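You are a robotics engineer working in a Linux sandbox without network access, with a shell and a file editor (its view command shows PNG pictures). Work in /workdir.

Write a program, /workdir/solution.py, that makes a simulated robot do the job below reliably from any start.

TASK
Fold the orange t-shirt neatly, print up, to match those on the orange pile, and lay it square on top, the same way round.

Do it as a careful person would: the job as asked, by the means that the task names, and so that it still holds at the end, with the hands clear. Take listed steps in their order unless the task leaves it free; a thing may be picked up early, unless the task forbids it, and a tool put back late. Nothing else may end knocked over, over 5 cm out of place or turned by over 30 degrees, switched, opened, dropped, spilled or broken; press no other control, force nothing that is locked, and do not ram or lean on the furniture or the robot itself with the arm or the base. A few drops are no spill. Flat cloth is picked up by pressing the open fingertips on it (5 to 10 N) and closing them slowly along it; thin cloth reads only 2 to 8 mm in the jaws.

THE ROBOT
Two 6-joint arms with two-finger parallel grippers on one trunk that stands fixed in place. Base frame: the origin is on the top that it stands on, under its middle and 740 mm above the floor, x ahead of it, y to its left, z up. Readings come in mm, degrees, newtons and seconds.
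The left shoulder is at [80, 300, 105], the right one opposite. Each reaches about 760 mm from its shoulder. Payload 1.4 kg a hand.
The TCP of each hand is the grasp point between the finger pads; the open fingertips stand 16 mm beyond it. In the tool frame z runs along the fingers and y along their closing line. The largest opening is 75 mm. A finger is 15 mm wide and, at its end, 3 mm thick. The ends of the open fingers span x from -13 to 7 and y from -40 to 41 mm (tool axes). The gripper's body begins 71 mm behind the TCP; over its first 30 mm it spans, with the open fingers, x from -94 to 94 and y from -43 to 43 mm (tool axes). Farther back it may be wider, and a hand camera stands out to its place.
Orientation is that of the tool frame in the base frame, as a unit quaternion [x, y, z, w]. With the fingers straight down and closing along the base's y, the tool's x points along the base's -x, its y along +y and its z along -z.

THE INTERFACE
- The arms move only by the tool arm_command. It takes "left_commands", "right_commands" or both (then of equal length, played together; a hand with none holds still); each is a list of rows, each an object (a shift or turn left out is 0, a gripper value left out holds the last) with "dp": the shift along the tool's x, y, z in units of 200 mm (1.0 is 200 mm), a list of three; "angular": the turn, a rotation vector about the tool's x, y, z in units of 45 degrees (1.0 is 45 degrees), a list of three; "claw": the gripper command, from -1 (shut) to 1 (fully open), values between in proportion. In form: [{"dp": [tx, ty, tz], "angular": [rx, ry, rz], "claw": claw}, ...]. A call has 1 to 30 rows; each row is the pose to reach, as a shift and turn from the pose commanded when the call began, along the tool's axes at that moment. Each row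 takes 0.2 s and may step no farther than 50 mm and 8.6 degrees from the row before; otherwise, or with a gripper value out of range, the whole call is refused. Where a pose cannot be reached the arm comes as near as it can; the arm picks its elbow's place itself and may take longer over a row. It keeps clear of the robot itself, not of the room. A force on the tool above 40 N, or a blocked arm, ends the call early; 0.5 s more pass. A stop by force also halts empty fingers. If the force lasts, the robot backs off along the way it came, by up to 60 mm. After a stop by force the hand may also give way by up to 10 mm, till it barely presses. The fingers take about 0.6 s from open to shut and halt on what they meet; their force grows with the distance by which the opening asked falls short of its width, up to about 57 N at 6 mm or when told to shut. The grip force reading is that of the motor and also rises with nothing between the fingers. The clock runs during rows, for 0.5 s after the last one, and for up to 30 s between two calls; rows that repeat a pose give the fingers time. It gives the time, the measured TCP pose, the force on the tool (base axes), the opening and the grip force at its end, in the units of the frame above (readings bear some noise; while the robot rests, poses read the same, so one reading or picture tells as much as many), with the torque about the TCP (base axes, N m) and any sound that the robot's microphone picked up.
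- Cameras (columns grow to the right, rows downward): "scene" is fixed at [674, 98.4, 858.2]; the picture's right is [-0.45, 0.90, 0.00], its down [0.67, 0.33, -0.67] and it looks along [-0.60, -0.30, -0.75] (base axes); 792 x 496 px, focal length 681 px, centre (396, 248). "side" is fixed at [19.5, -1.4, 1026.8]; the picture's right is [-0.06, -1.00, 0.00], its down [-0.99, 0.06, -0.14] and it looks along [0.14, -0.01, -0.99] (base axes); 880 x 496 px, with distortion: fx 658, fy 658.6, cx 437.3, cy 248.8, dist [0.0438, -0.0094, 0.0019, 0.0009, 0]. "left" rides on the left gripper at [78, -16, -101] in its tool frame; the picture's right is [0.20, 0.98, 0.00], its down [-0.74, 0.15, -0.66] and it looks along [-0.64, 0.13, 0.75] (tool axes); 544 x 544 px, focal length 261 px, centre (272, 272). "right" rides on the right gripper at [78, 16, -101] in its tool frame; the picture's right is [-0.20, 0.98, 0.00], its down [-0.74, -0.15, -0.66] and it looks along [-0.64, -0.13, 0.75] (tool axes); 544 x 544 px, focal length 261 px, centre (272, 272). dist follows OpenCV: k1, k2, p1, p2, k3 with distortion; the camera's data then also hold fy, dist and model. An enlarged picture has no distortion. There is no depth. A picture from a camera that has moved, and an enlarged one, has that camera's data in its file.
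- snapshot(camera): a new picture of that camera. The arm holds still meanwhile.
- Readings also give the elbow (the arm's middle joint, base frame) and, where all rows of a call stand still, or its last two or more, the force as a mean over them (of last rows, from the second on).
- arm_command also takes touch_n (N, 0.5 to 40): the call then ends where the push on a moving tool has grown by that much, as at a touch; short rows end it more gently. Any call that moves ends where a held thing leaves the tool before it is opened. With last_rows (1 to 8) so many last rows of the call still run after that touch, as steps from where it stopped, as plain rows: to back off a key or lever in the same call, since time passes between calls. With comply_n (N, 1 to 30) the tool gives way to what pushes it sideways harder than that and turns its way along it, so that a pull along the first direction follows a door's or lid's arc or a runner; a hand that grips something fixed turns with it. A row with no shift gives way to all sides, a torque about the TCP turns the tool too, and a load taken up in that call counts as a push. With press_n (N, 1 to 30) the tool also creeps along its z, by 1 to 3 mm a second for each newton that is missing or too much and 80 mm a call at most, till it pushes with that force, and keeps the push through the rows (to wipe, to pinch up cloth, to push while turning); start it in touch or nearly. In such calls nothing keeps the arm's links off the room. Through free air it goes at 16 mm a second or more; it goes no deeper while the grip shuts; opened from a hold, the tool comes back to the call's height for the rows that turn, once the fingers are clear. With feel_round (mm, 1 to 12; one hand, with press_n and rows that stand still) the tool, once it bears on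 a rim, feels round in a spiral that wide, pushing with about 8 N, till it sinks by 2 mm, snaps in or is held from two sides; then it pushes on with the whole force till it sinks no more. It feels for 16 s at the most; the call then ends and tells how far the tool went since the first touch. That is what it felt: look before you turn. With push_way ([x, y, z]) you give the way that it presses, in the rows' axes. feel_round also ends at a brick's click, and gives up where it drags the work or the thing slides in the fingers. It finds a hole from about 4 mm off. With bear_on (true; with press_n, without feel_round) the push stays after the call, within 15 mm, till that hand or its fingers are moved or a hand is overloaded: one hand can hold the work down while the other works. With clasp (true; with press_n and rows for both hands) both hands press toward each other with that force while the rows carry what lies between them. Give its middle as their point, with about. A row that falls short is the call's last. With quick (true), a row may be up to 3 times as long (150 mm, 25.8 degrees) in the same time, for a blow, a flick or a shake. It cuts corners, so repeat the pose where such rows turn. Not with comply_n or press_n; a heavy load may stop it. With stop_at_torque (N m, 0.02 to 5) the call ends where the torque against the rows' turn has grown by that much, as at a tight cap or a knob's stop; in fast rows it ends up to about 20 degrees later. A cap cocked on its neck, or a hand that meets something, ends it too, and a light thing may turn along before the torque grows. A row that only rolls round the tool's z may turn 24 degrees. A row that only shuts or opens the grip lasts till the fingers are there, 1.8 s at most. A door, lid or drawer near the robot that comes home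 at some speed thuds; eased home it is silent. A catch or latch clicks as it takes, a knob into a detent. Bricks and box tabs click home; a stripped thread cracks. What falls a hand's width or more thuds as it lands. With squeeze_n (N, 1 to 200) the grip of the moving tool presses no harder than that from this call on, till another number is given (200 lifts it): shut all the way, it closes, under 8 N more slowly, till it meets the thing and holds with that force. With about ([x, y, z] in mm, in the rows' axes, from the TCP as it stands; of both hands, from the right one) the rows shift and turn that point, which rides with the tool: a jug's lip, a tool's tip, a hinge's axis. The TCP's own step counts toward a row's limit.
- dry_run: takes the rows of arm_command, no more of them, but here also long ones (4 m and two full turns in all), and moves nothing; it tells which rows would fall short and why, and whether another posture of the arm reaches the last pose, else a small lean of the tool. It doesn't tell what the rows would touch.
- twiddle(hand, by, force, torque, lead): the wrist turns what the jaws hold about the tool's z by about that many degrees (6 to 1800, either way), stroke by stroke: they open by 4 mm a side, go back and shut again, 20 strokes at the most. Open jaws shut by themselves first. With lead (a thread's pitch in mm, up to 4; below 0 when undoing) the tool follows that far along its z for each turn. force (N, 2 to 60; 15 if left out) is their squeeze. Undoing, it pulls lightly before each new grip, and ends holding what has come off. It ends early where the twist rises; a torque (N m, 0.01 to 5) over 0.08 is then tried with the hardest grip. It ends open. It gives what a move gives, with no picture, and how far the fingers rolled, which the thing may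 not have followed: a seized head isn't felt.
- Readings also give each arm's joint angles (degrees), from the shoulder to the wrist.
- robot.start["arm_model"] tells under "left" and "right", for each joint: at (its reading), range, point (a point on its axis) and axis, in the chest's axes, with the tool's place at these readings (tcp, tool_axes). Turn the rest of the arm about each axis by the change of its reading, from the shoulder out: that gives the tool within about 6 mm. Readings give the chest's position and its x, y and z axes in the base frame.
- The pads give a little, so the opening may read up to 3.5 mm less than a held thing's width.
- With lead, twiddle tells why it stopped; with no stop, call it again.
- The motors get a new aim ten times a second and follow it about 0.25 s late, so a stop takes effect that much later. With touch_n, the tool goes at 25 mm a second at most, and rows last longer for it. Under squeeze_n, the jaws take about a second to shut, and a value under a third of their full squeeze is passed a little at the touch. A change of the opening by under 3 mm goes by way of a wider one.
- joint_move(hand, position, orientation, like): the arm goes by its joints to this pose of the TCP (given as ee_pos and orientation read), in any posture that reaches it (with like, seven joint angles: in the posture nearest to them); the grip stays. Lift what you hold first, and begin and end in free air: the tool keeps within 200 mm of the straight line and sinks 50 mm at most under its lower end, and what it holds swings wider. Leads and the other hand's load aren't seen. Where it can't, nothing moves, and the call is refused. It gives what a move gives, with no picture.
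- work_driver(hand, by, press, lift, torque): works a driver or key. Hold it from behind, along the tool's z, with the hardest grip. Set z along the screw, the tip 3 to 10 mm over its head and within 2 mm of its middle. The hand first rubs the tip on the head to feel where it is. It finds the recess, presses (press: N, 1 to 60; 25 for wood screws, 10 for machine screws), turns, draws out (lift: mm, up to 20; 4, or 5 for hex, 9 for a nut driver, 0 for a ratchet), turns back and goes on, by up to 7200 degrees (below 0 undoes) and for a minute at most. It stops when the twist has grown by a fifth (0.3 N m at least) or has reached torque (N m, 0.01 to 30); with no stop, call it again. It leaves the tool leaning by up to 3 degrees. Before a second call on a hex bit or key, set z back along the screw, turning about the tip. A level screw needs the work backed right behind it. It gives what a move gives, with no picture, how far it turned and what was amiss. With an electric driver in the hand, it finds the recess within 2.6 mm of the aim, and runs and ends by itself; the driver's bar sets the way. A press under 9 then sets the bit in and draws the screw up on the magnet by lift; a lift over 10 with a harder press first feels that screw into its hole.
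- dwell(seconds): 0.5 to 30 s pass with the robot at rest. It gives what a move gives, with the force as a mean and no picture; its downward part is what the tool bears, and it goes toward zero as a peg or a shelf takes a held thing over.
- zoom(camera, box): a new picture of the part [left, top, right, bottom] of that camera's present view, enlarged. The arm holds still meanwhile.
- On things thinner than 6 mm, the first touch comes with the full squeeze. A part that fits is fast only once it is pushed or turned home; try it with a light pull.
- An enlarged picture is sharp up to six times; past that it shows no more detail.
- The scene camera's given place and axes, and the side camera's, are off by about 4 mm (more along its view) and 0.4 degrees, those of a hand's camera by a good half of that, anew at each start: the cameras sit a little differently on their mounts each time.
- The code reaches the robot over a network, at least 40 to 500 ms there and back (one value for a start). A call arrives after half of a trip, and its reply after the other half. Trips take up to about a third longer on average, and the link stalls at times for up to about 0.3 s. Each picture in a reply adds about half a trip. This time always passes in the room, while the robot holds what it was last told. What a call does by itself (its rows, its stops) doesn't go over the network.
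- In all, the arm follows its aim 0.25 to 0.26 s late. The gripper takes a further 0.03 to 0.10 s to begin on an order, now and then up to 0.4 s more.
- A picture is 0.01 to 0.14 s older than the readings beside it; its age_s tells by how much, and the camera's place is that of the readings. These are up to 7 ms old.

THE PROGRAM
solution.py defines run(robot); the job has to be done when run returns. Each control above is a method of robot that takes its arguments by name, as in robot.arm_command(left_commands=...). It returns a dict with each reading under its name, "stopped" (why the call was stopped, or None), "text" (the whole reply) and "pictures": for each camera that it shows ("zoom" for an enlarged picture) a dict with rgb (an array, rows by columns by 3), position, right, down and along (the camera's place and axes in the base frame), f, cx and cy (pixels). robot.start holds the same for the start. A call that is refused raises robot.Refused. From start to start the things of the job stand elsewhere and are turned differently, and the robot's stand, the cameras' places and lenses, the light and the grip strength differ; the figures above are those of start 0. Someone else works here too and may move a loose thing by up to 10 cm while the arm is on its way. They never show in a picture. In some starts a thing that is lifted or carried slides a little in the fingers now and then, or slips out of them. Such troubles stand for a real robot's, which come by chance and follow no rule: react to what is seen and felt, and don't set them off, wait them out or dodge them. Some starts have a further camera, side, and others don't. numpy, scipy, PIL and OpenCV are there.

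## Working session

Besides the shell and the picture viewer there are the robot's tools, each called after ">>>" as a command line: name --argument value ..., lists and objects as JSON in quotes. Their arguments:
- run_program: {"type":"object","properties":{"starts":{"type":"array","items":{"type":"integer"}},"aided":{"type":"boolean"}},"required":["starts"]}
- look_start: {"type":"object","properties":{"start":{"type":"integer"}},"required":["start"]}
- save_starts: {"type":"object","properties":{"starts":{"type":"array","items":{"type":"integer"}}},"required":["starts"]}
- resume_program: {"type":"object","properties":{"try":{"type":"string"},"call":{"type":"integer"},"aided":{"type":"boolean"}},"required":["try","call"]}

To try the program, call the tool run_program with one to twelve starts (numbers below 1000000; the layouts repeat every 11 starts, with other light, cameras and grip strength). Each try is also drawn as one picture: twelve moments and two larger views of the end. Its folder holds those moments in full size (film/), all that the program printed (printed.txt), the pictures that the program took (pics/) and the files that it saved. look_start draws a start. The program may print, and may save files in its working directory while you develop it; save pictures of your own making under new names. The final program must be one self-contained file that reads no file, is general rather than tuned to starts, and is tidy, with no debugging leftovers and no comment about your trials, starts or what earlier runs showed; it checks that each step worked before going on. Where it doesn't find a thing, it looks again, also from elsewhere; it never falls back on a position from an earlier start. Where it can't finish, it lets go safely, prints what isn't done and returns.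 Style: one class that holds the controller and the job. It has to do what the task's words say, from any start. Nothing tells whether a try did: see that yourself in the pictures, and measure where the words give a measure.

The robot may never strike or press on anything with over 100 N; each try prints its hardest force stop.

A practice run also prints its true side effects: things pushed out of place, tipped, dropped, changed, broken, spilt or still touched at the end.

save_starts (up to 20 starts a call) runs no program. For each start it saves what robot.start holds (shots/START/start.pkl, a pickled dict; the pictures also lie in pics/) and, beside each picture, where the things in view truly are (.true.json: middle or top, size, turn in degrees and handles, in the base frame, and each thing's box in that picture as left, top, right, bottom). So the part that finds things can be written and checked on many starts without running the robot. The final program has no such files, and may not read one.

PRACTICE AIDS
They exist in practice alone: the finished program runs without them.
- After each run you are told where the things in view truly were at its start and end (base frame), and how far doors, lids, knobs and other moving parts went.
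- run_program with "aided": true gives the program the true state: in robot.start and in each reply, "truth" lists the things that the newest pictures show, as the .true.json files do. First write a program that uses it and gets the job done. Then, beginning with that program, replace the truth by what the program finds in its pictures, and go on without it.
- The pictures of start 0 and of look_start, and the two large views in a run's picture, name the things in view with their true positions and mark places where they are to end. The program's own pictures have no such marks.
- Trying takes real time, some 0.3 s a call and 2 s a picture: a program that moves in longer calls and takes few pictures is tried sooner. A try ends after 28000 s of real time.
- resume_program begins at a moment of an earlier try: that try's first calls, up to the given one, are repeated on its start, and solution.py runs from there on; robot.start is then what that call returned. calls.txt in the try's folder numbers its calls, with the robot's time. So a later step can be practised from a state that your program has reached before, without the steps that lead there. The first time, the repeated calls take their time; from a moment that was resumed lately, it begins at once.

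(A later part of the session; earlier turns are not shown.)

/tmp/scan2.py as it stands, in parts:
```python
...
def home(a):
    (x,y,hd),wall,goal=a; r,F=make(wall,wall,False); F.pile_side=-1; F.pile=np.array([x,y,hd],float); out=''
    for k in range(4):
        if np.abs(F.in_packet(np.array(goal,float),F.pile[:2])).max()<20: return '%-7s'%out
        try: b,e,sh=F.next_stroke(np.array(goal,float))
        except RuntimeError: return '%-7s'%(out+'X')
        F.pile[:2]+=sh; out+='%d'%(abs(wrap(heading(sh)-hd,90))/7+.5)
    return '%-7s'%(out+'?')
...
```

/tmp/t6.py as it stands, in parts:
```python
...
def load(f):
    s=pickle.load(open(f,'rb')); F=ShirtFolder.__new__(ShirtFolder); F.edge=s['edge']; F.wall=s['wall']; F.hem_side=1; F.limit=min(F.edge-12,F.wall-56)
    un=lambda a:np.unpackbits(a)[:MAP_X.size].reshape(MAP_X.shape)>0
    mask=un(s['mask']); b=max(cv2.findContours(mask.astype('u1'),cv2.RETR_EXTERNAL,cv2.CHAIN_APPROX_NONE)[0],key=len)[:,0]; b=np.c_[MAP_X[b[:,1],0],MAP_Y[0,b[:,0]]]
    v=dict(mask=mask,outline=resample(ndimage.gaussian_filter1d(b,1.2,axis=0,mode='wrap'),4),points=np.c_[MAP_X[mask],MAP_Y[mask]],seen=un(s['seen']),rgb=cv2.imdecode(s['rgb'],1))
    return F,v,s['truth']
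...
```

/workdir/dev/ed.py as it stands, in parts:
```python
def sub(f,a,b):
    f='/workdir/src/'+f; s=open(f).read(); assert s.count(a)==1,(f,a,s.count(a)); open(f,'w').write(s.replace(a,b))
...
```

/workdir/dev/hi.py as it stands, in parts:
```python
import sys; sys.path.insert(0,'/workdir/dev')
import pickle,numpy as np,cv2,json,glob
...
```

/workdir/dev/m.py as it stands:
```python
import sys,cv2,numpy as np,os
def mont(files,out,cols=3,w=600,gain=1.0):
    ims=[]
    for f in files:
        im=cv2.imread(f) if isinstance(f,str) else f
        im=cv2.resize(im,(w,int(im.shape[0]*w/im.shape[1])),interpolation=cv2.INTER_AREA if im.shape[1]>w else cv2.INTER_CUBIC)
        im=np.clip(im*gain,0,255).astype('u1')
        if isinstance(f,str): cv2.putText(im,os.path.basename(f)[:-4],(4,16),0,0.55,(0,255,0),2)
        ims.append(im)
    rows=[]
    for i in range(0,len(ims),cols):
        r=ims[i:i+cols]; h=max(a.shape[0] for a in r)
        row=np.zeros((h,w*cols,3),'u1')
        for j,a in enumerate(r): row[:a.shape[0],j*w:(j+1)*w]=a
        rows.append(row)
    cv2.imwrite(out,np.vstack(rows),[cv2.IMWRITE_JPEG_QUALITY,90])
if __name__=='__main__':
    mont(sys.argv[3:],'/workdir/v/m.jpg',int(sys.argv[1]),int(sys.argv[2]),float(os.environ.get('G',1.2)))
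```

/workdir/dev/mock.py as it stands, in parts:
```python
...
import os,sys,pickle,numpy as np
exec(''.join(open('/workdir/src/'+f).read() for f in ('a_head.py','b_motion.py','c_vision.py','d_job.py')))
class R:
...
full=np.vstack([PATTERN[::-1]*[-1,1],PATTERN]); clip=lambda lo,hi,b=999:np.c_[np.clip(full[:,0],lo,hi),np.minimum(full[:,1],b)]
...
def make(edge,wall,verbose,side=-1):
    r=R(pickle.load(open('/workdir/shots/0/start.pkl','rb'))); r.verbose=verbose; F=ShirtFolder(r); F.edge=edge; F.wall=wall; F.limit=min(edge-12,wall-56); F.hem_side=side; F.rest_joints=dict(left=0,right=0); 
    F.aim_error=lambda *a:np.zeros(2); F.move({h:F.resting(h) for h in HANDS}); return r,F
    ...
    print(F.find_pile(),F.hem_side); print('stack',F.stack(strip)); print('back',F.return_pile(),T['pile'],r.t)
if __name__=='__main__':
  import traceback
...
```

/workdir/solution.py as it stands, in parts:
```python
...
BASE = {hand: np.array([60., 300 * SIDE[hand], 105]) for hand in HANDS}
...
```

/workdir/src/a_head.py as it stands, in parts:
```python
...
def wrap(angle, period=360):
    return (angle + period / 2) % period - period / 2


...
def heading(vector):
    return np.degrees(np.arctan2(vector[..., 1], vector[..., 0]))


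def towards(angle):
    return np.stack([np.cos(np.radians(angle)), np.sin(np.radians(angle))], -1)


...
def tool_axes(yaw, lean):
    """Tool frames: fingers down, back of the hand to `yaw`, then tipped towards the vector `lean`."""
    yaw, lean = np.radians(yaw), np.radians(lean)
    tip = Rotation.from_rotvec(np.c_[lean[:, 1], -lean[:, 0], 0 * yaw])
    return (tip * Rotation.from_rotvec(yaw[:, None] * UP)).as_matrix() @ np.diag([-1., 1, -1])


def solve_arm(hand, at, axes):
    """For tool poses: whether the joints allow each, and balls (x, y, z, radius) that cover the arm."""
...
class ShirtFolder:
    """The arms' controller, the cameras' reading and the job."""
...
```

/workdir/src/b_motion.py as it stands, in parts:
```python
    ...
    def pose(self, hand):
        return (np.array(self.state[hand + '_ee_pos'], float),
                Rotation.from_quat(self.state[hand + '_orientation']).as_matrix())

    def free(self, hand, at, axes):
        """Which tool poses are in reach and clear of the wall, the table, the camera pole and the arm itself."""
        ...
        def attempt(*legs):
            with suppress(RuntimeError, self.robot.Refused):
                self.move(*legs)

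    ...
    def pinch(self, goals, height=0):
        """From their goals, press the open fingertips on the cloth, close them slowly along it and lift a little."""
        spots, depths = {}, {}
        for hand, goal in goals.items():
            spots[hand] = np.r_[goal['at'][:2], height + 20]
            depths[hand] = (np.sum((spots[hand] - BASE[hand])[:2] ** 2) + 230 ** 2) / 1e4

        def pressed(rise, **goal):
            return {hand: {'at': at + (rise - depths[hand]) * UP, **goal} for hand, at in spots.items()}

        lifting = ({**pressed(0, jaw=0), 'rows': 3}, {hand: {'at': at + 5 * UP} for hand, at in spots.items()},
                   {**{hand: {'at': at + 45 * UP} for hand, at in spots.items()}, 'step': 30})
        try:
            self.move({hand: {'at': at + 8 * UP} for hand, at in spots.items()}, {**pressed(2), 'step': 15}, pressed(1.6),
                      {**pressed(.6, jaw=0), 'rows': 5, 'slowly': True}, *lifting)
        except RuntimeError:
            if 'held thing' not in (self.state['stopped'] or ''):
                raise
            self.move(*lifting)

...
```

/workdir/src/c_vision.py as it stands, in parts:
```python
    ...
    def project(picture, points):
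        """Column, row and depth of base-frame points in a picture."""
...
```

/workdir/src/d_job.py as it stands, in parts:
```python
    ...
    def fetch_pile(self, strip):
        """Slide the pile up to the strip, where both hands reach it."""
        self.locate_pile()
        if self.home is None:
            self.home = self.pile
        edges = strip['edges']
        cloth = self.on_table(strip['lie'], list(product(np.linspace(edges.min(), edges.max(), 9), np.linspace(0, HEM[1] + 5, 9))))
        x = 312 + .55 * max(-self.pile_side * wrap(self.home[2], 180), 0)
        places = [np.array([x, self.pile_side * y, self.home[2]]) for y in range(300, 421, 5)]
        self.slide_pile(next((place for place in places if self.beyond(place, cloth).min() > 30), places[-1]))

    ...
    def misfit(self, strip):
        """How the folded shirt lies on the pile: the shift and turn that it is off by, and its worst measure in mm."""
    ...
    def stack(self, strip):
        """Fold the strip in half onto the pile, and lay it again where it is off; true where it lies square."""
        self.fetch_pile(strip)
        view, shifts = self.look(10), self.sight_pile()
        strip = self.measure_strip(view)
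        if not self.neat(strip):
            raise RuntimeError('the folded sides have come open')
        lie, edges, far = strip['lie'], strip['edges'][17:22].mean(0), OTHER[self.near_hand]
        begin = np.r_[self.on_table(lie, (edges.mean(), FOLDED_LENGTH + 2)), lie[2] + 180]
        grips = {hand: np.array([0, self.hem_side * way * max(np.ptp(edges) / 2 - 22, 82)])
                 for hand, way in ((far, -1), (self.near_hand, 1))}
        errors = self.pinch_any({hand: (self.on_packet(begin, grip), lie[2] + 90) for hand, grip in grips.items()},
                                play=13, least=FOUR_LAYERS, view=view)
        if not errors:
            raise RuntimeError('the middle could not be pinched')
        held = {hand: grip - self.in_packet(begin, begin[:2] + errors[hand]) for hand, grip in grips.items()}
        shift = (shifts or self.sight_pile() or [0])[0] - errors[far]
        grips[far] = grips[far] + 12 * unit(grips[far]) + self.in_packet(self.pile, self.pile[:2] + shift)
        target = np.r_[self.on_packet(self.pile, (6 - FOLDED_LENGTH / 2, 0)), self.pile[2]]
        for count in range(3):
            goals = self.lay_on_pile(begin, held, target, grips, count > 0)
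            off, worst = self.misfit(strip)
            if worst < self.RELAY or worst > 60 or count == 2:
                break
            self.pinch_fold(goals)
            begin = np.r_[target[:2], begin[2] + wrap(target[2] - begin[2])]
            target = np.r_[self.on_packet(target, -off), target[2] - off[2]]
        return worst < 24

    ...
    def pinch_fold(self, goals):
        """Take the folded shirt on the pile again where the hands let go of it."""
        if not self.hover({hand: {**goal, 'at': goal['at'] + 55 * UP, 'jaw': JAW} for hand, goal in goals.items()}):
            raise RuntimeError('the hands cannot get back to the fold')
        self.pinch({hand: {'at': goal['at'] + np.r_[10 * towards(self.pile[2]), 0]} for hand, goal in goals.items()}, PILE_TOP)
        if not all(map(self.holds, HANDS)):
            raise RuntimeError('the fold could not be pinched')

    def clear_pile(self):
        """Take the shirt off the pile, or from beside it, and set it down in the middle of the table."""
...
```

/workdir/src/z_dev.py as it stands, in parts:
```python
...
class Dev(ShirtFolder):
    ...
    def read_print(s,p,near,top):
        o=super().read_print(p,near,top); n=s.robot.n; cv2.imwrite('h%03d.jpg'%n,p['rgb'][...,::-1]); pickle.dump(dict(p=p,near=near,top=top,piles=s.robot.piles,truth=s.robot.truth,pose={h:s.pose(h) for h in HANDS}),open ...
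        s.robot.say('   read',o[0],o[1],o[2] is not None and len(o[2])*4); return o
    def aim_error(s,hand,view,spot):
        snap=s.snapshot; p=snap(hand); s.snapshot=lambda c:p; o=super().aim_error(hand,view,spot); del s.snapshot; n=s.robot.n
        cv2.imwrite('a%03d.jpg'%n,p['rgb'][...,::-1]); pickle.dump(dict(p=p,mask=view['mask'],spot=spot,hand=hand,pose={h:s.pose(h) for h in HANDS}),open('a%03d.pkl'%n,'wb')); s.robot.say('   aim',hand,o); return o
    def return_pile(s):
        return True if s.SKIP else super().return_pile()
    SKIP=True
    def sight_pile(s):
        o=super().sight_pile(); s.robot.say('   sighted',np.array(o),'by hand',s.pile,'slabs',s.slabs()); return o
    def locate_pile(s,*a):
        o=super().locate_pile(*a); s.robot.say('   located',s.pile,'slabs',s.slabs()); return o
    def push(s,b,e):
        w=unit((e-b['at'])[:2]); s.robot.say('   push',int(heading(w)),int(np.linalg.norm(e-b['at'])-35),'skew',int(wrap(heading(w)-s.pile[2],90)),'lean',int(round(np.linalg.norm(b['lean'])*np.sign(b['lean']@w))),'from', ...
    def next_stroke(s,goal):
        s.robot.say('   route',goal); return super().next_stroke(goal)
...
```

```bash
cd /workdir && cat > /tmp/e11.py <<'E'
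import sys; sys.path.insert(0,'/workdir/dev')
from ed import *
sub('d_job.py',"""        x = 312 + .55 * max(-self.pile_side * wrap(self.home[2], 180), 0)
""","""        turn = -self.pile_side * wrap(self.home[2], 180)
        x = 312 + max(.55 * turn, -turn)
""")
sub('z_dev.py',"SKIP=True","SKIP=False")
E
python3 /tmp/e11.py && time python3 dev/mock.py b 2>&1 | cut -c1-170 | grep -v "^  push\|^laid" | head -90
```

```text
== 0 (450, inf, (205, 520, 180))
True -1
  travel 11 gap 22@9 low 63 bad [0, 0] ([402, -52, 70], 24) ([236, -87, 69], 35) ('cam', [284, -42, 197], 'rail', [267, -84, 242])
  pinch 16 gap 22@9 low 24 bad [0, 0] ([402, -52, 65], 24) ([236, -87, 64], 35) ('cam', [289, -81, 49], 'fin', [231, -87, 35])
 [ -7.   25.6]] 25.636262952582143
 [ 14.1 -11.3]] 18.63594423919797
stack True
back True [206.3 530.2 180. ] 202.8
== 1 (550, 550, (106, -549, 30))
True -1
  travel 11 gap 23@9 low 63 bad [0, 0] ([252, 71, 69], 34) ([418, 36, 69], 25) ('rail', [278, 70, 242], 'cam', [298, 28, 197])
  pinch 16 gap 22@4 low 23 bad [0, 0] ([252, 71, 64], 34) ([418, 36, 64], 25) ('fin', [247, 72, 35], 'cam', [305, 66, 50])
 [ 10.2 -15. ]] 30.341864886707242
  travel 19 gap 50@19 low 63 bad [1, 0] ([184, -347, 125], 63) ([267, -512, 130], 24) 
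 [ 5.5  8.9]] 9.48037649229672
stack True
back True [ 109.5 -557.2   30. ] 205.60000000000002
== 2 (600, 600, (123, -561, 3))
True -1
  travel 11 gap 23@9 low 63 bad [0, 0] ([252, 71, 69], 34) ([418, 36, 69], 24) ('rail', [278, 70, 242], 'cam', [298, 28, 197])
  pinch 16 gap 22@4 low 23 bad [0, 0] ([252, 71, 64], 34) ([418, 36, 64], 24) ('fin', [247, 72, 35], 'cam', [305, 66, 50])
 [ 20.1 -11.1]] 26.44119974978105
  travel 17 gap 58@17 low 63 bad [2, 0] ([192, -242, 129], 39) ([199, -431, 131], 17) 
 [0.6 7. ]] 8.137240557843336
stack True
back True [ 123. -561.    3.] 236.60000000000014
== 3 (600, 600, (192, -582, -13))
True -1
  travel 11 gap 23@9 low 63 bad [0, 0] ([252, 71, 69], 34) ([418, 36, 70], 24) ('rail', [278, 70, 242], 'cam', [298, 28, 197])
  pinch 16 gap 22@4 low 23 bad [0, 0] ([252, 71, 64], 34) ([418, 36, 65], 24) ('fin', [247, 72, 35], 'cam', [305, 66, 50])
 [ 24.8  -6.7]] 24.782691631334444
 [-1.7  4.8]] 10.008751717032078
stack True
back True [ 192. -582.  -13.] 207.60000000000014
== 4 (497, inf, (271, 509, 182))
True -1
  travel 13 gap 22@10 low 63 bad [0, 0] ([422, -52, 70], 24) ([256, -87, 69], 35) ('cam', [301, -44, 193], 'rail', [280, -82, 240])
  pinch 16 gap 22@5 low 23 bad [0, 0] ([422, -52, 65], 24) ([256, -87, 64], 35) ('cam', [309, -81, 48], 'fin', [251, -87, 35])
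 [ -6.4  26.1]] 26.11595035297043
ERR e(),T['pile'],r.t)
                                                   ~~~~~~~^^^^^^^
  File "<string>", line 1242, in stack
  File "<string>", line 1253, in pinch_fold
  File "<string>", line 392, in pinch
  File "<string>", line 202, in move
  File "<string>", line 176, in plan
  File "<string>", line 157, in postures
RuntimeError: the right hand cannot reach [428. 231.  20.  87.  16.  49.  45.]

== 5 (600, 600, (187, -554, 31))
True -1
  travel 11 gap 23@9 low 63 bad [0, 0] ([252, 71, 69], 34) ([418, 36, 69], 24) ('rail', [278, 70, 242], 'cam', [298, 28, 197])
  pinch 16 gap 22@5 low 23 bad [0, 0] ([252, 71, 64], 34) ([418, 36, 64], 24) ('fin', [247, 72, 34], 'cam', [305, 66, 49])
 [  9.8 -15. ]] 30.393793655951043
 [ 5.7  9. ]] 9.501484630388267
stack True
back True [ 187. -554.   31.] 186.40000000000003
== 6 (600, 600, (207, -536, 16))
True -1
  travel 11 gap 23@9 low 63 bad [0, 0] ([252, 71, 69], 34) ([418, 36, 69], 24) ('rail', [278, 70, 242], 'cam', [298, 28, 197])
  pinch 16 gap 22@4 low 23 bad [0, 0] ([252, 71, 64], 34) ([418, 36, 64], 24) ('fin', [247, 72, 35], 'cam', [305, 66, 50])
 [ 15.6 -13.5]] 28.906817410271486
 [ 2.9  8.2]] 8.903068015064893
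stack True
back True [ 207. -536.   16.] 200.2000000000001
== 7 (600, 600, (240, -520, -1))
True -1
  travel 11 gap 23@9 low 63 bad [0, 0] ([252, 71, 69], 34) ([418, 36, 69], 24) ('rail', [278, 70, 242], 'cam', [298, 28, 197])
  pinch 16 gap 22@4 low 23 bad [0, 0] ([252, 71, 64], 34) ([418, 36, 64], 24) ('fin', [247, 72, 35], 'cam', [305, 66, 50])
 [ 21.4 -10.1]] 25.482329506642998
 [-0.   6.5]] 8.649470111324547
stack True
back True [ 240. -520.   -1.] 152.00000000000006
== 8 (600, 600, (176, -505, 17))
True -1
  travel 11 gap 23@9 low 63 bad [0, 0] ([252, 71, 69], 34) ([418, 36, 69], 25) ('rail', [278, 70, 242], 'cam', [298, 28, 197])
  pinch 16 gap 22@5 low 23 bad [0, 0] ([252, 71, 64], 34) ([418, 36, 64], 25) ('fin', [247, 72, 34], 'cam', [305, 66, 49])
 [ 15.2 -13.7]] 29.05241485916673
 [ 3.   8.3]] 8.961523588131035
stack True
back True [ 176. -505.   17.] 200.6000000000001
== 9 (600, 600, (111, -567, -20))
True -1
  travel 11 gap 23@9 low 63 bad [0, 0] ([252, 71, 69], 34) ([418, 36, 69], 24) ('rail', [278, 70, 242], 'cam', [298, 28, 197])
  pinch 16 gap 22@13 low 23 bad [0, 0] ([252, 71, 64], 34) ([418, 36, 64], 24) ('fin', [247, 72, 33], 'cam', [305, 66, 48])
  swing 7 gap 508@7 low 63 bad [0, 1] ([319, 344, 360], 43) ([320, -345, 360], 43) 
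 [ 26.4  -4.5]] 26.410558195611003
 [-2.5  3.7]] 10.662341214180527
stack True
back True [ 111. -567.  -20.] 250.00000000000006
real	0m48.842s
user	0m46.907s
sys	0m2.008s
```

```bash
cd /workdir && cat > /tmp/e12.py <<'E'
import sys; sys.path.insert(0,'/workdir/dev')
from ed import *
sub('b_motion.py',"depths[hand] = (np.sum((spots[hand] - BASE[hand])[:2] ** 2) + 230 ** 2) / 1e4","depths[hand] = min((np.sum((spots[hand] - BASE[hand])[:2] ** 2) + 230 ** 2) / 1e4, 38)")
sub('d_job.py',"""            if worst < self.RELAY or worst > 60 or count == 2:
                break
            self.pinch_fold(goals)
""","""            if worst < self.RELAY or worst > 60 or count == 2:
                break
            if not self.attempt(self.pinch_fold, goals):
                worst = self.misfit(strip)[1]
                break
""")
sub('d_job.py',"""            raise RuntimeError('the fold could not be pinched')
""","""            raise RuntimeError('the fold could not be pinched')
        return True
""")
E
python3 /tmp/e12.py && ONLY="0 4" python3 dev/mock.py b 2>&1 | cut -c1-170 | grep -v "^  push\|^laid" | head -40; cat src/{a_head,b_motion,c_vision,d_job,z_dev}.py > solution.py
```

```text
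== 0 (450, inf, (205, 520, 180))
True -1
  travel 11 gap 22@9 low 63 bad [0, 0] ([402, -52, 70], 24) ([236, -87, 69], 35) ('cam', [284, -42, 197], 'rail', [267, -84, 242])
  pinch 16 gap 22@9 low 24 bad [0, 0] ([402, -52, 65], 24) ([236, -87, 64], 35) ('cam', [289, -81, 49], 'fin', [231, -87, 35])
 [ -7.   25.6]] 25.636262952582143
 [ 14.1 -11.3]] 18.63594423919797
stack True
back True [206.3 530.2 180. ] 202.60000000000002
== 4 (497, inf, (271, 509, 182))
True -1
  travel 13 gap 22@10 low 63 bad [0, 0] ([422, -52, 70], 24) ([256, -87, 69], 35) ('cam', [301, -44, 193], 'rail', [280, -82, 240])
  pinch 16 gap 22@5 low 23 bad [0, 0] ([422, -52, 65], 24) ([256, -87, 64], 35) ('cam', [309, -81, 48], 'fin', [251, -87, 35])
 [ -6.4  26.1]] 26.11595035297043
Trouble: the right hand cannot reach [428. 231.  24.  87.  16.  49.   0.]
   JOINT MOVE
   JOINT MOVE
  attempt 2 gap 486@2 low 63 bad [0, 2] ([285, 378, 345], 43) ([273, -338, 376], 43) 
   JOINT MOVE
   JOINT MOVE
  attempt 3 gap 508@0 low 63 bad [1, 0] ([391, 275, 360], 43) ([320, -345, 360], 43) 
  attempt 3 gap 508@0 low 63 bad [4, 0] ([391, 275, 360], 43) ([320, -345, 360], 43) 
  attempt 3 gap 504@3 low 63 bad [4, 0] ([391, 275, 360], 43) ([419, -358, 360], 46) 
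   JOINT MOVE
   JOINT MOVE
ERR ^^^^^^^^^^^^^^^^^^^^^^^
  File "/workdir/dev/mock.py", line 76, in back
    print(F.find_pile(),F.hem_side); print('stack',F.stack(strip)); print('back',F.return_pile(),T['pile'],r.t)
                                                   ~~~~~~~^^^^^^^
  File "<string>", line 1242, in stack
  File "<string>", line 1291, in attempt
  File "<string>", line 303, in recover
RuntimeError: an arm is stuck
```

```bash
cd /workdir && cat > /tmp/t.py <<'E'
import sys; sys.argv=['x','']
exec(open('/workdir/dev/mock.py').read().split("if __name__")[0])
r,F=make(497,np.inf,False)
for z in (60,45,35,24,10):
  for p in ([428,231],[420,225],[410,231]):
    tips=np.arange(-40,130,1.5); at=np.tile(np.r_[p,z],(len(tips),1)).astype(float)
    lean=np.array([16,49.])+tips[:,None]*towards(heading(at-BASE['right'])); ax=tool_axes(np.full(len(tips),87.),lean)
    al,b=solve_arm('right',at,ax); fr=F.free('right',at,ax)
    print(z,p,'allowed',tips[al][[0,-1]] if al.any() else None,'free',tips[fr][[0,-1]] if fr.any() else None)
E
python3 /tmp/t.py
```

```text
60 [428, 231] allowed [-2.5 56. ] free [-2.5 12.5]
60 [420, 225] allowed [-4.  54.5] free [-4.  12.5]
60 [410, 231] allowed [-4.  54.5] free [-4.  12.5]
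45 [428, 231] allowed [-2.5 56. ] free [-2.5  5. ]
45 [420, 225] allowed [-5.5 54.5] free [-5.5  5. ]
45 [410, 231] allowed [-5.5 53. ] free [-5.5  5. ]
35 [428, 231] allowed [-4.  54.5] free [-4.   0.5]
35 [420, 225] allowed [-5.5 53. ] free [-5.5  0.5]
35 [410, 231] allowed [-7. 53.] free [-7.   0.5]
24 [428, 231] allowed [-4.  54.5] free None
24 [420, 225] allowed [-7. 53.] free [-7.  -5.5]
24 [410, 231] allowed [-7.  51.5] free [-7.  -5.5]
10 [428, 231] allowed [-5.5 53. ] free [-5.5 -5.5]
10 [420, 225] allowed [-7.  51.5] free [-7.  -5.5]
10 [410, 231] allowed [-8.5 51.5] free [-8.5 -5.5]
```

```bash
cd /workdir && cat > /tmp/e13.py <<'E'
import sys; sys.path.insert(0,'/workdir/dev')
from ed import *
sub('d_job.py',"x = 312 + max(.55 * turn, -turn)","x = (312 if abs(wrap(self.home[2])) < 90 else 298) + max(.55 * turn, -turn)")
E
python3 /tmp/e13.py && ONLY="0 4" python3 dev/mock.py b 2>&1 | cut -c1-170 | head -40; cat src/{a_head,b_motion,c_vision,d_job,z_dev}.py > solution.py
```

```text
== 0 (450, inf, (205, 520, 180))
True -1
  push 0 70 skew 0 lean 5 yaw 179 from [205. 520. 180.]
  push -82 186 skew 7 lean 5 yaw 90 from [275.3 520.  180. ]
  travel 11 gap 22@9 low 63 bad [0, 0] ([402, -52, 69], 24) ([236, -87, 69], 35) ('cam', [284, -42, 197], 'rail', [267, -84, 242])
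  pinch 16 gap 22@4 low 24 bad [0, 0] ([402, -52, 64], 24) ([236, -87, 64], 35) ('cam', [289, -81, 50], 'fin', [231, -87, 36])
laid [-14.  18.   4.] flask [-21.2  21.8] over [[ 21.1 -10.3]
 [ -7.   25.6]] 25.636262952582115
laid [ 10.5 -14.9   2. ] flask [ 3.4 -8.5] over [[ -6.9  18.6]
 [ 14.1 -11.3]] 18.63594423919797
stack True
  push 97 186 skew 7 lean 5 yaw -90 from [298. 335. 180.]
  push 172 69 skew -7 lean 5 yaw 0 from [275.3 520.  180. ]
back True [206.  528.5 180. ] 208.40000000000003
== 4 (497, inf, (271, 509, 182))
True -1
  push -81 181 skew 7 lean 5 yaw 91 from [271. 509. 182.]
  travel 13 gap 22@10 low 63 bad [0, 0] ([422, -52, 69], 24) ([256, -87, 69], 35) ('cam', [301, -44, 193], 'rail', [280, -82, 240])
  pinch 16 gap 22@9 low 23 bad [0, 0] ([422, -52, 64], 24) ([256, -87, 64], 35) ('cam', [309, -81, 47], 'fin', [251, -87, 34])
laid [-13.4  18.5   4. ] flask [-20.5  22.3] over [[ 20.4 -10.8]
 [ -6.4  26.1]] 26.11616415997767
laid [ 10.2 -15.2   2. ] flask [ 3.1 -8.8] over [[ -6.6  18.9]
 [ 13.8 -11.5]] 18.874858851903838
stack True
  push 99 181 skew 7 lean 5 yaw -88 from [299.4 329.9 182. ]
back True [271. 509. 182.] 152.20000000000007
```

>>> resume_program --try "013_start18" --call 85 --aided true

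```text
start 18: the program ran to its end; ended at 325 s after 91 calls; force stops 0; side effects: club pile was pushed out of place; club tee is still touched; picture: runs/021_start18/film.png
truly, at the start (base frame, mm): orange t-shirt middle [207.0, -116.0, 30.0], its own corners (two of the hem, then the upper outer ends) [[134.0, -82.0, 2.0], [191.0, -142.0, 4.0], [180.0, -198.0, 1.0], [169.0, -19.0, 1.0]], the middle of its top edge [301.0, -158.0, 9.0], 18% lying open; folded orange t-shirt middle [248.0, -518.0, 10.0], turned -93.0 degrees; folded orange t-shirt middle [240.0, -520.0, 31.0], turned -91.0 degrees
truly, at the end (base frame, mm): orange t-shirt middle [280.0, -336.0, 68.0], its own corners (two of the hem, then the upper outer ends) [[358.0, -255.0, 47.0], [341.0, -423.0, 46.0], [365.0, -368.0, 56.0], [332.0, -306.0, 44.0]], the middle of its top edge [399.0, -305.0, 43.0], 30% lying open; folded orange t-shirt middle [299.0, -344.0, 31.0], turned -81.0 degrees; folded orange t-shirt middle [308.0, -348.0, 10.0], turned -85.0 degrees
1415, in attempt
    try: return step(*a)
                ~~~~^^^^
  File "solution.py", line 1255, in pinch_fold
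    self.pinch({hand: {'at': goal['at'] + np.r_[10 * towards(self.pile[2]), 0]} for hand, goal in goals.items()}, PILE_TOP)
    ~~~~~~~~~~^^^^^^^^^^^^^^^^^^^^^^^^^^^^^^^^^^^^^^^^^^^^^^^^^^^^^^^^^^^^^^^^^^^^^^^^^^^^^^^^^^^^^^^^^^^^^^^^^^^^^^^^^^^^^
  File "solution.py", line 1382, in pinch
    ok=super().pinch(goals,*a); s.robot.say('   PINCH',ok,*[(h,np.int_(g['at'][:2]).tolist(),int(g['yaw']),np.int_(g['lean']).tolist()) for h,g in goals.items()]); return ok
                                                                                                 ~^^^^^^^
KeyError: 'yaw'
```

```bash
cd /workdir; ls runs/021_start18; grep -v "^#" runs/021_start18/log.txt | cut -c1-330
```

```text
a017.jpg
a017.pkl
a018.jpg
a018.pkl
a060.jpg
a060.pkl
a061.jpg
a061.pkl
calls.txt
film
film.png
h011.jpg
h011.pkl
h034.jpg
h034.pkl
h036.jpg
h036.pkl
h050.jpg
h050.pkl
h052.jpg
h052.pkl
h056.jpg
h056.pkl
h057.jpg
h057.pkl
h083.jpg
h083.pkl
h085.jpg
h085.pkl
log.txt
pics
printed.txt
solution.py
v014_make_strip.pkl
v014_make_strip.png
v032_fold_strip.pkl
v032_fold_strip.png
v055_stack.pkl
v055_stack.png
z023_hang.jpg
z029_strip_side.jpg
z029_strip_side.pkl
z030_strip_scene.jpg
z030_strip_scene.pkl
z065_hang_side.jpg
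z065_hang_side.pkl
z066_hang_scene.jpg
z066_hang_scene.pkl
z070_lay4_side.jpg
z070_lay4_side.pkl
z071_lay4_scene.jpg
z071_lay4_scene.pkl
z077_lay1_side.jpg
z077_lay1_side.pkl
z078_lay1_scene.jpg
z078_lay1_scene.pkl
z087_laid_side.jpg
z087_laid_side.pkl
z088_laid_scene.jpg
z088_laid_scene.pkl
   read [143.8, -545.4] -1.9 42624
edge 602.0 602.0 [216.6, -552.8, -1.9] -1 -1
   T [[211, -193, 6], [415, -240, 16], [547, 106, 1], [318, 154, 8]] [293, 232, 2] 0.7 28.0
   look make_strip area 131892 print 642
   fit -90 [304.0, 248.9, -95.3] -1.9 7.6 8.6
   FOLD
   aim left [-1.0, 3.0]
   aim right [-6.9, -4.4]
   PINCH None ('left', [405, 192], -95, [0, 0]) ('right', [374, -206], 84, [0, 0])
   span 465.3
   T [[258, -157, 2], [386, -210, 2], [379, 170, 15], [346, 164, 1]] [399, 261, 2] 0.6 27.0
   look fold_strip area 98756 print 1239
   strip [407.3, 270.6, -101.2] 477.5 flask [-8.8, 164.4] w 209.7 [[-102, -106, -107, -110, -113, -110, -106, -103, -98, -95, -90], [107, 109, 109, 108, 106, 105, 104, 103, 101, 97, 94]]
   neat True
   read [138.6, -546.7] -2.2 43980
   read [154.3, -536.6] -1.4 30388
   located [227.1, -544.4, -2.2] slabs [[248, -518, -3], [240, -520, -1]]
   route [314.2, -355.0, -2.2]
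   push 66 208 skew -21 lean 5 from [227.1, -544.4, -2.2]
   floor 0.9
   read [223.5, -368.1] 4.1 50876
   read [225.5, -351.5] 4.5 40188
   located [298.7, -351.3, 4.1] slabs [[305, -345, 3], [297, -338, 6]]
   route [314.2, -355.0, -2.2]
   T [[258, -157, 2], [386, -210, 2], [379, 170, 15], [346, 164, 1]] [399, 261, 2] 0.6 27.0
   look stack area 98844 print 1239
   read [222.1, -338.3] 6.5 43420
   read None None False
   sighted [[-3.4, 13.3]] by hand [298.7, -351.3, 4.1] slabs [[305, -345, 3], [297, -338, 6]]
   strip [407.4, 270.6, -101.2] 477.9 flask [-8.9, 164.3] w 209.7 [[-102, -106, -107, -110, -113, -109, -106, -103, -98, -95, -90], [107, 109, 109, 108, 106, 105, 104, 103, 101, 97, 94]]
   neat True
   aim left [0.0, 0.0]
   aim right [-5.0, 1.2]
   PINCH None ('left', [263, 47], -6, [34, -3]) ('right', [441, 12], -6, [19, -2])
   T {'name': 'orange t-shirt', 'centre': [384.0, -320.0, 209.0], 'corners': [[338.0, -420.0, 103.0], [398.0, -445.0, 119.0], [478.0, -241.0, 128.0], [342.0, -221.0, 124.0]], 'top_z': 331.0, 'own_corners': [[394.0, -244.0, 114.0], [346.0, -421.0, 97.0], [388.0, -360.0, 124.0], [368.0, -308.0, 132.0]], 'lies_open': 0.11, 'neck': 
   T {'name': 'orange t-shirt', 'centre': [357.0, -322.0, 128.0], 'corners': [[290.0, -247.0, 56.0], [322.0, -426.0, 79.0], [411.0, -435.0, 36.0], [436.0, -217.0, 46.0]], 'top_z': 247.0, 'own_corners': [[376.0, -251.0, 43.0], [340.0, -423.0, 45.0], [385.0, -358.0, 50.0], [338.0, -297.0, 45.0]], 'lies_open': 0.16, 'neck': [418.0,
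   T {'name': 'orange t-shirt', 'centre': [283.0, -331.0, 57.0], 'corners': [[173.0, -241.0, 41.0], [205.0, -452.0, 48.0], [399.0, -446.0, 45.0], [376.0, -202.0, 39.0]], 'top_z': 80.0, 'own_corners': [[359.0, -253.0, 46.0], [340.0, -422.0, 45.0], [369.0, -363.0, 53.0], [331.0, -302.0, 44.0]], 'lies_open': 0.31, 'neck': [401.0, -
   read [254.7, -355.2] 3.4 48932
   read [257.9, -335.7] 3.2 37284
   NOTE laid [33.4, 12.5, -0.7] flask [2.8, 9.6] over [[1.1, 11.7], [-2.1, 20.1]] 23.8
   T {'name': 'orange t-shirt', 'centre': [285.0, -330.0, 57.0], 'corners': [[168.0, -234.0, 55.0], [188.0, -443.0, 70.0], [400.0, -445.0, 44.0], [384.0, -206.0, 43.0]], 'top_z': 81.0, 'own_corners': [[360.0, -252.0, 45.0], [341.0, -421.0, 45.0], [370.0, -362.0, 51.0], [331.0, -303.0, 44.0]], 'lies_open': 0.32, 'neck': [403.0, -
   slabs [[305, -345, 3], [297, -338, 6]] believed [298.7, -351.3, 4.1]
```

```bash
cd /workdir/runs/021_start18 && python3 ../../dev/m.py 4 450 z029_strip_side.jpg z066_hang_scene.jpg z071_lay4_scene.jpg z078_lay1_scene.jpg z087_laid_side.jpg z088_laid_scene.jpg h083.jpg h085.jpg; grep "^#" log.txt | sed -n '/lay_on_pile/p' | cut -c1-170
```

```text
#63 stack/lay_on_pile 30 t=281/281 l[322, -160, 329] F[1, -4, 4] w5.0 r[385, -350, 327] F[-2, 3, -5] w4.2 
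#64 stack/lay_on_pile 4 t=283/293 l[348, -226, 329] F[1, 0, 2] w5.0 r[362, -428, 319] F[-2, 4, -5] w4.2 
#67 stack/lay_on_pile 2 t=285/306 l[353, -232, 307] F[0, 4, -2] w5.0 r[365, -432, 306] F[0, -1, 3] w4.2 
#68 stack/lay_on_pile 2 t=286/312 l[350, -234, 252] F[1, -5, 3] w5.0 r[368, -433, 275] F[0, 0, 2] w4.2 
#69 stack/lay_on_pile 2 t=288/319 l[318, -239, 264] F[-2, 9, -5] w5.0 r[339, -435, 240] F[2, -3, 4] w3.9 
#72 stack/lay_on_pile 3 t=290/334 l[279, -244, 218] F[0, 0, 2] w5.0 r[296, -436, 210] F[3, -3, 3] w3.9 
#73 stack/lay_on_pile 3 t=291/344 l[248, -246, 170] F[0, 0, 1] w5.0 r[255, -435, 173] F[2, -2, 2] w3.9 
#74 stack/lay_on_pile 3 t=292/357 l[207, -249, 126] F[0, 0, 2] w5.0 r[220, -439, 125] F[3, -3, 2] w3.9 
#75 stack/lay_on_pile 3 t=294/367 l[180, -257, 81] F[0, 1, 2] w5.0 r[185, -443, 77] F[3, -3, 2] w3.9 
#76 stack/lay_on_pile 1 t=295/376 l[176, -259, 80] F[2, -2, 4] w5.0 r[185, -444, 77] F[1, -2, 2] w3.9 
#79 lay_on_pile/release 5 t=297/394 l[174, -263, 136] F[-2, 8, -2] w28.0 r[189, -452, 124] F[0, 0, -1] w28.0 
```

View /workdir/v/m.jpg

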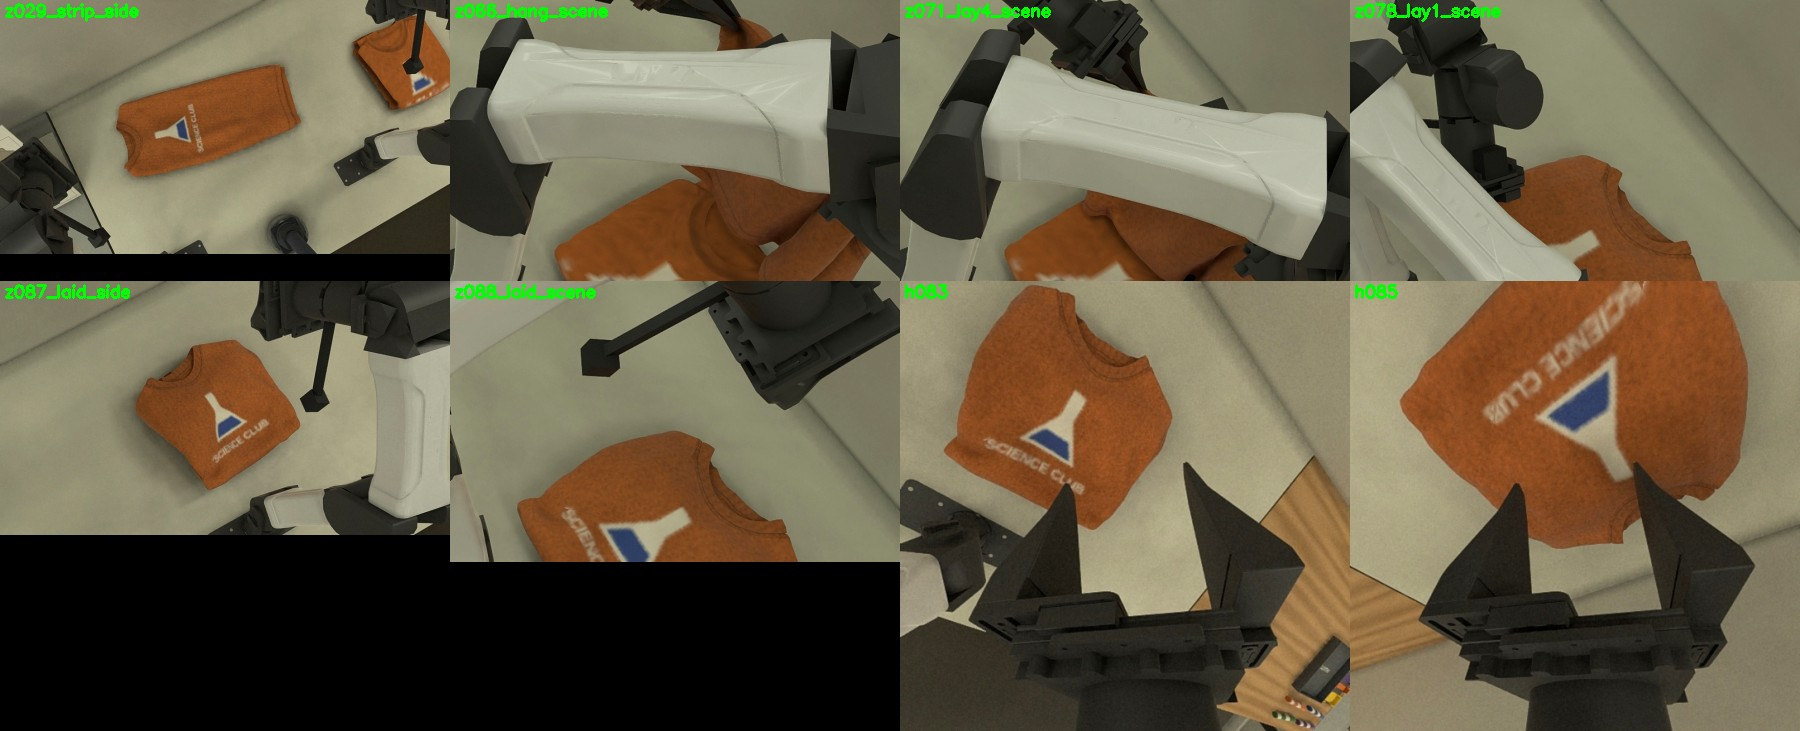

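```bash
cd /workdir && ls dev; cat > dev/top.py <<'E'
"""top.py files.pkl... : rectified picture around the pile with the true slabs drawn; -> v/m.jpg"""
import sys,pickle,numpy as np,cv2,os
exec(open('/workdir/src/a_head.py').read()+open('/workdir/src/b_motion.py').read()+open('/workdir/src/c_vision.py').read())
def tile(f,z=55,S=1.0):
    d=pickle.load(open(f,'rb')); im=cv2.imread(f[:-3]+'jpg'); p=d['p']; piles=d['piles']
    top=piles[True]; pose=np.r_[top['centre'][:2],top['yaw']+90]
    a,b=np.meshgrid(np.arange(180,-180,-1/S),np.arange(180,-180,-1/S),indexing='ij')
    P=pose[:2]+a[...,None]*towards(pose[2])+b[...,None]*towards(pose[2]+90)
    u,v,_=ShirtFolder.project(p,np.dstack([P,np.full_like(a,z)]))
    o=cv2.remap(im,u.astype('f4')-.5,v.astype('f4')-.5,cv2.INTER_LINEAR)
    def px(q): r=(np.array(q[:2])-pose[:2])@towards(pose[2]+np.array([0,90])).T; return (int((180-r[1])*S),int((180-r[0])*S))
    for k,t in piles.items():
        h=t['yaw']+90; c=[np.array(t['centre'][:2])+i*122*towards(h)+j*107.5*towards(h+90) for i,j in((1,1),(1,-1),(-1,-1),(-1,1))]
        cv2.polylines(o,[np.array([px(q) for q in c])],True,(0,255,0) if k else (255,200,0),1)
    T=d['truth']
    if T:
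        cv2.polylines(o,[np.array([px(q) for q in T['corners']])],True,(255,255,255),1)
        for q,t in zip(T['own_corners']+[T['neck']],'HHSSN'): cv2.putText(o,t,(px(q)[0]-4,px(q)[1]+4),0,.4,(0,255,255),1)
    cv2.putText(o,'/'.join(f.split('/')[-2:])[4:-4],(3,12),0,.4,(255,255,255),1)
    return o
if __name__=='__main__':
    C=int(os.environ.get('C',4)); S=float(os.environ.get('S',1.2)); T=[tile(f,S=S) for f in sys.argv[1:]]
    C=min(C,len(T)); T+=[T[0]*0]*(-len(T)%C); cv2.imwrite('/workdir/v/m.jpg',np.vstack([np.hstack(T[i:i+C]) for i in range(0,len(T),C)]))
E
S=1.8 python3 dev/top.py runs/021_start18/z087_laid_side.pkl runs/021_start18/z088_laid_scene.pkl
```

```text
base0.py
base1.py
base2.py
chain.py
e3.py
ed.py
hi.py
kin.py
m.py
mock.py
rows.py
tips.py
util.py
vis1.py
```

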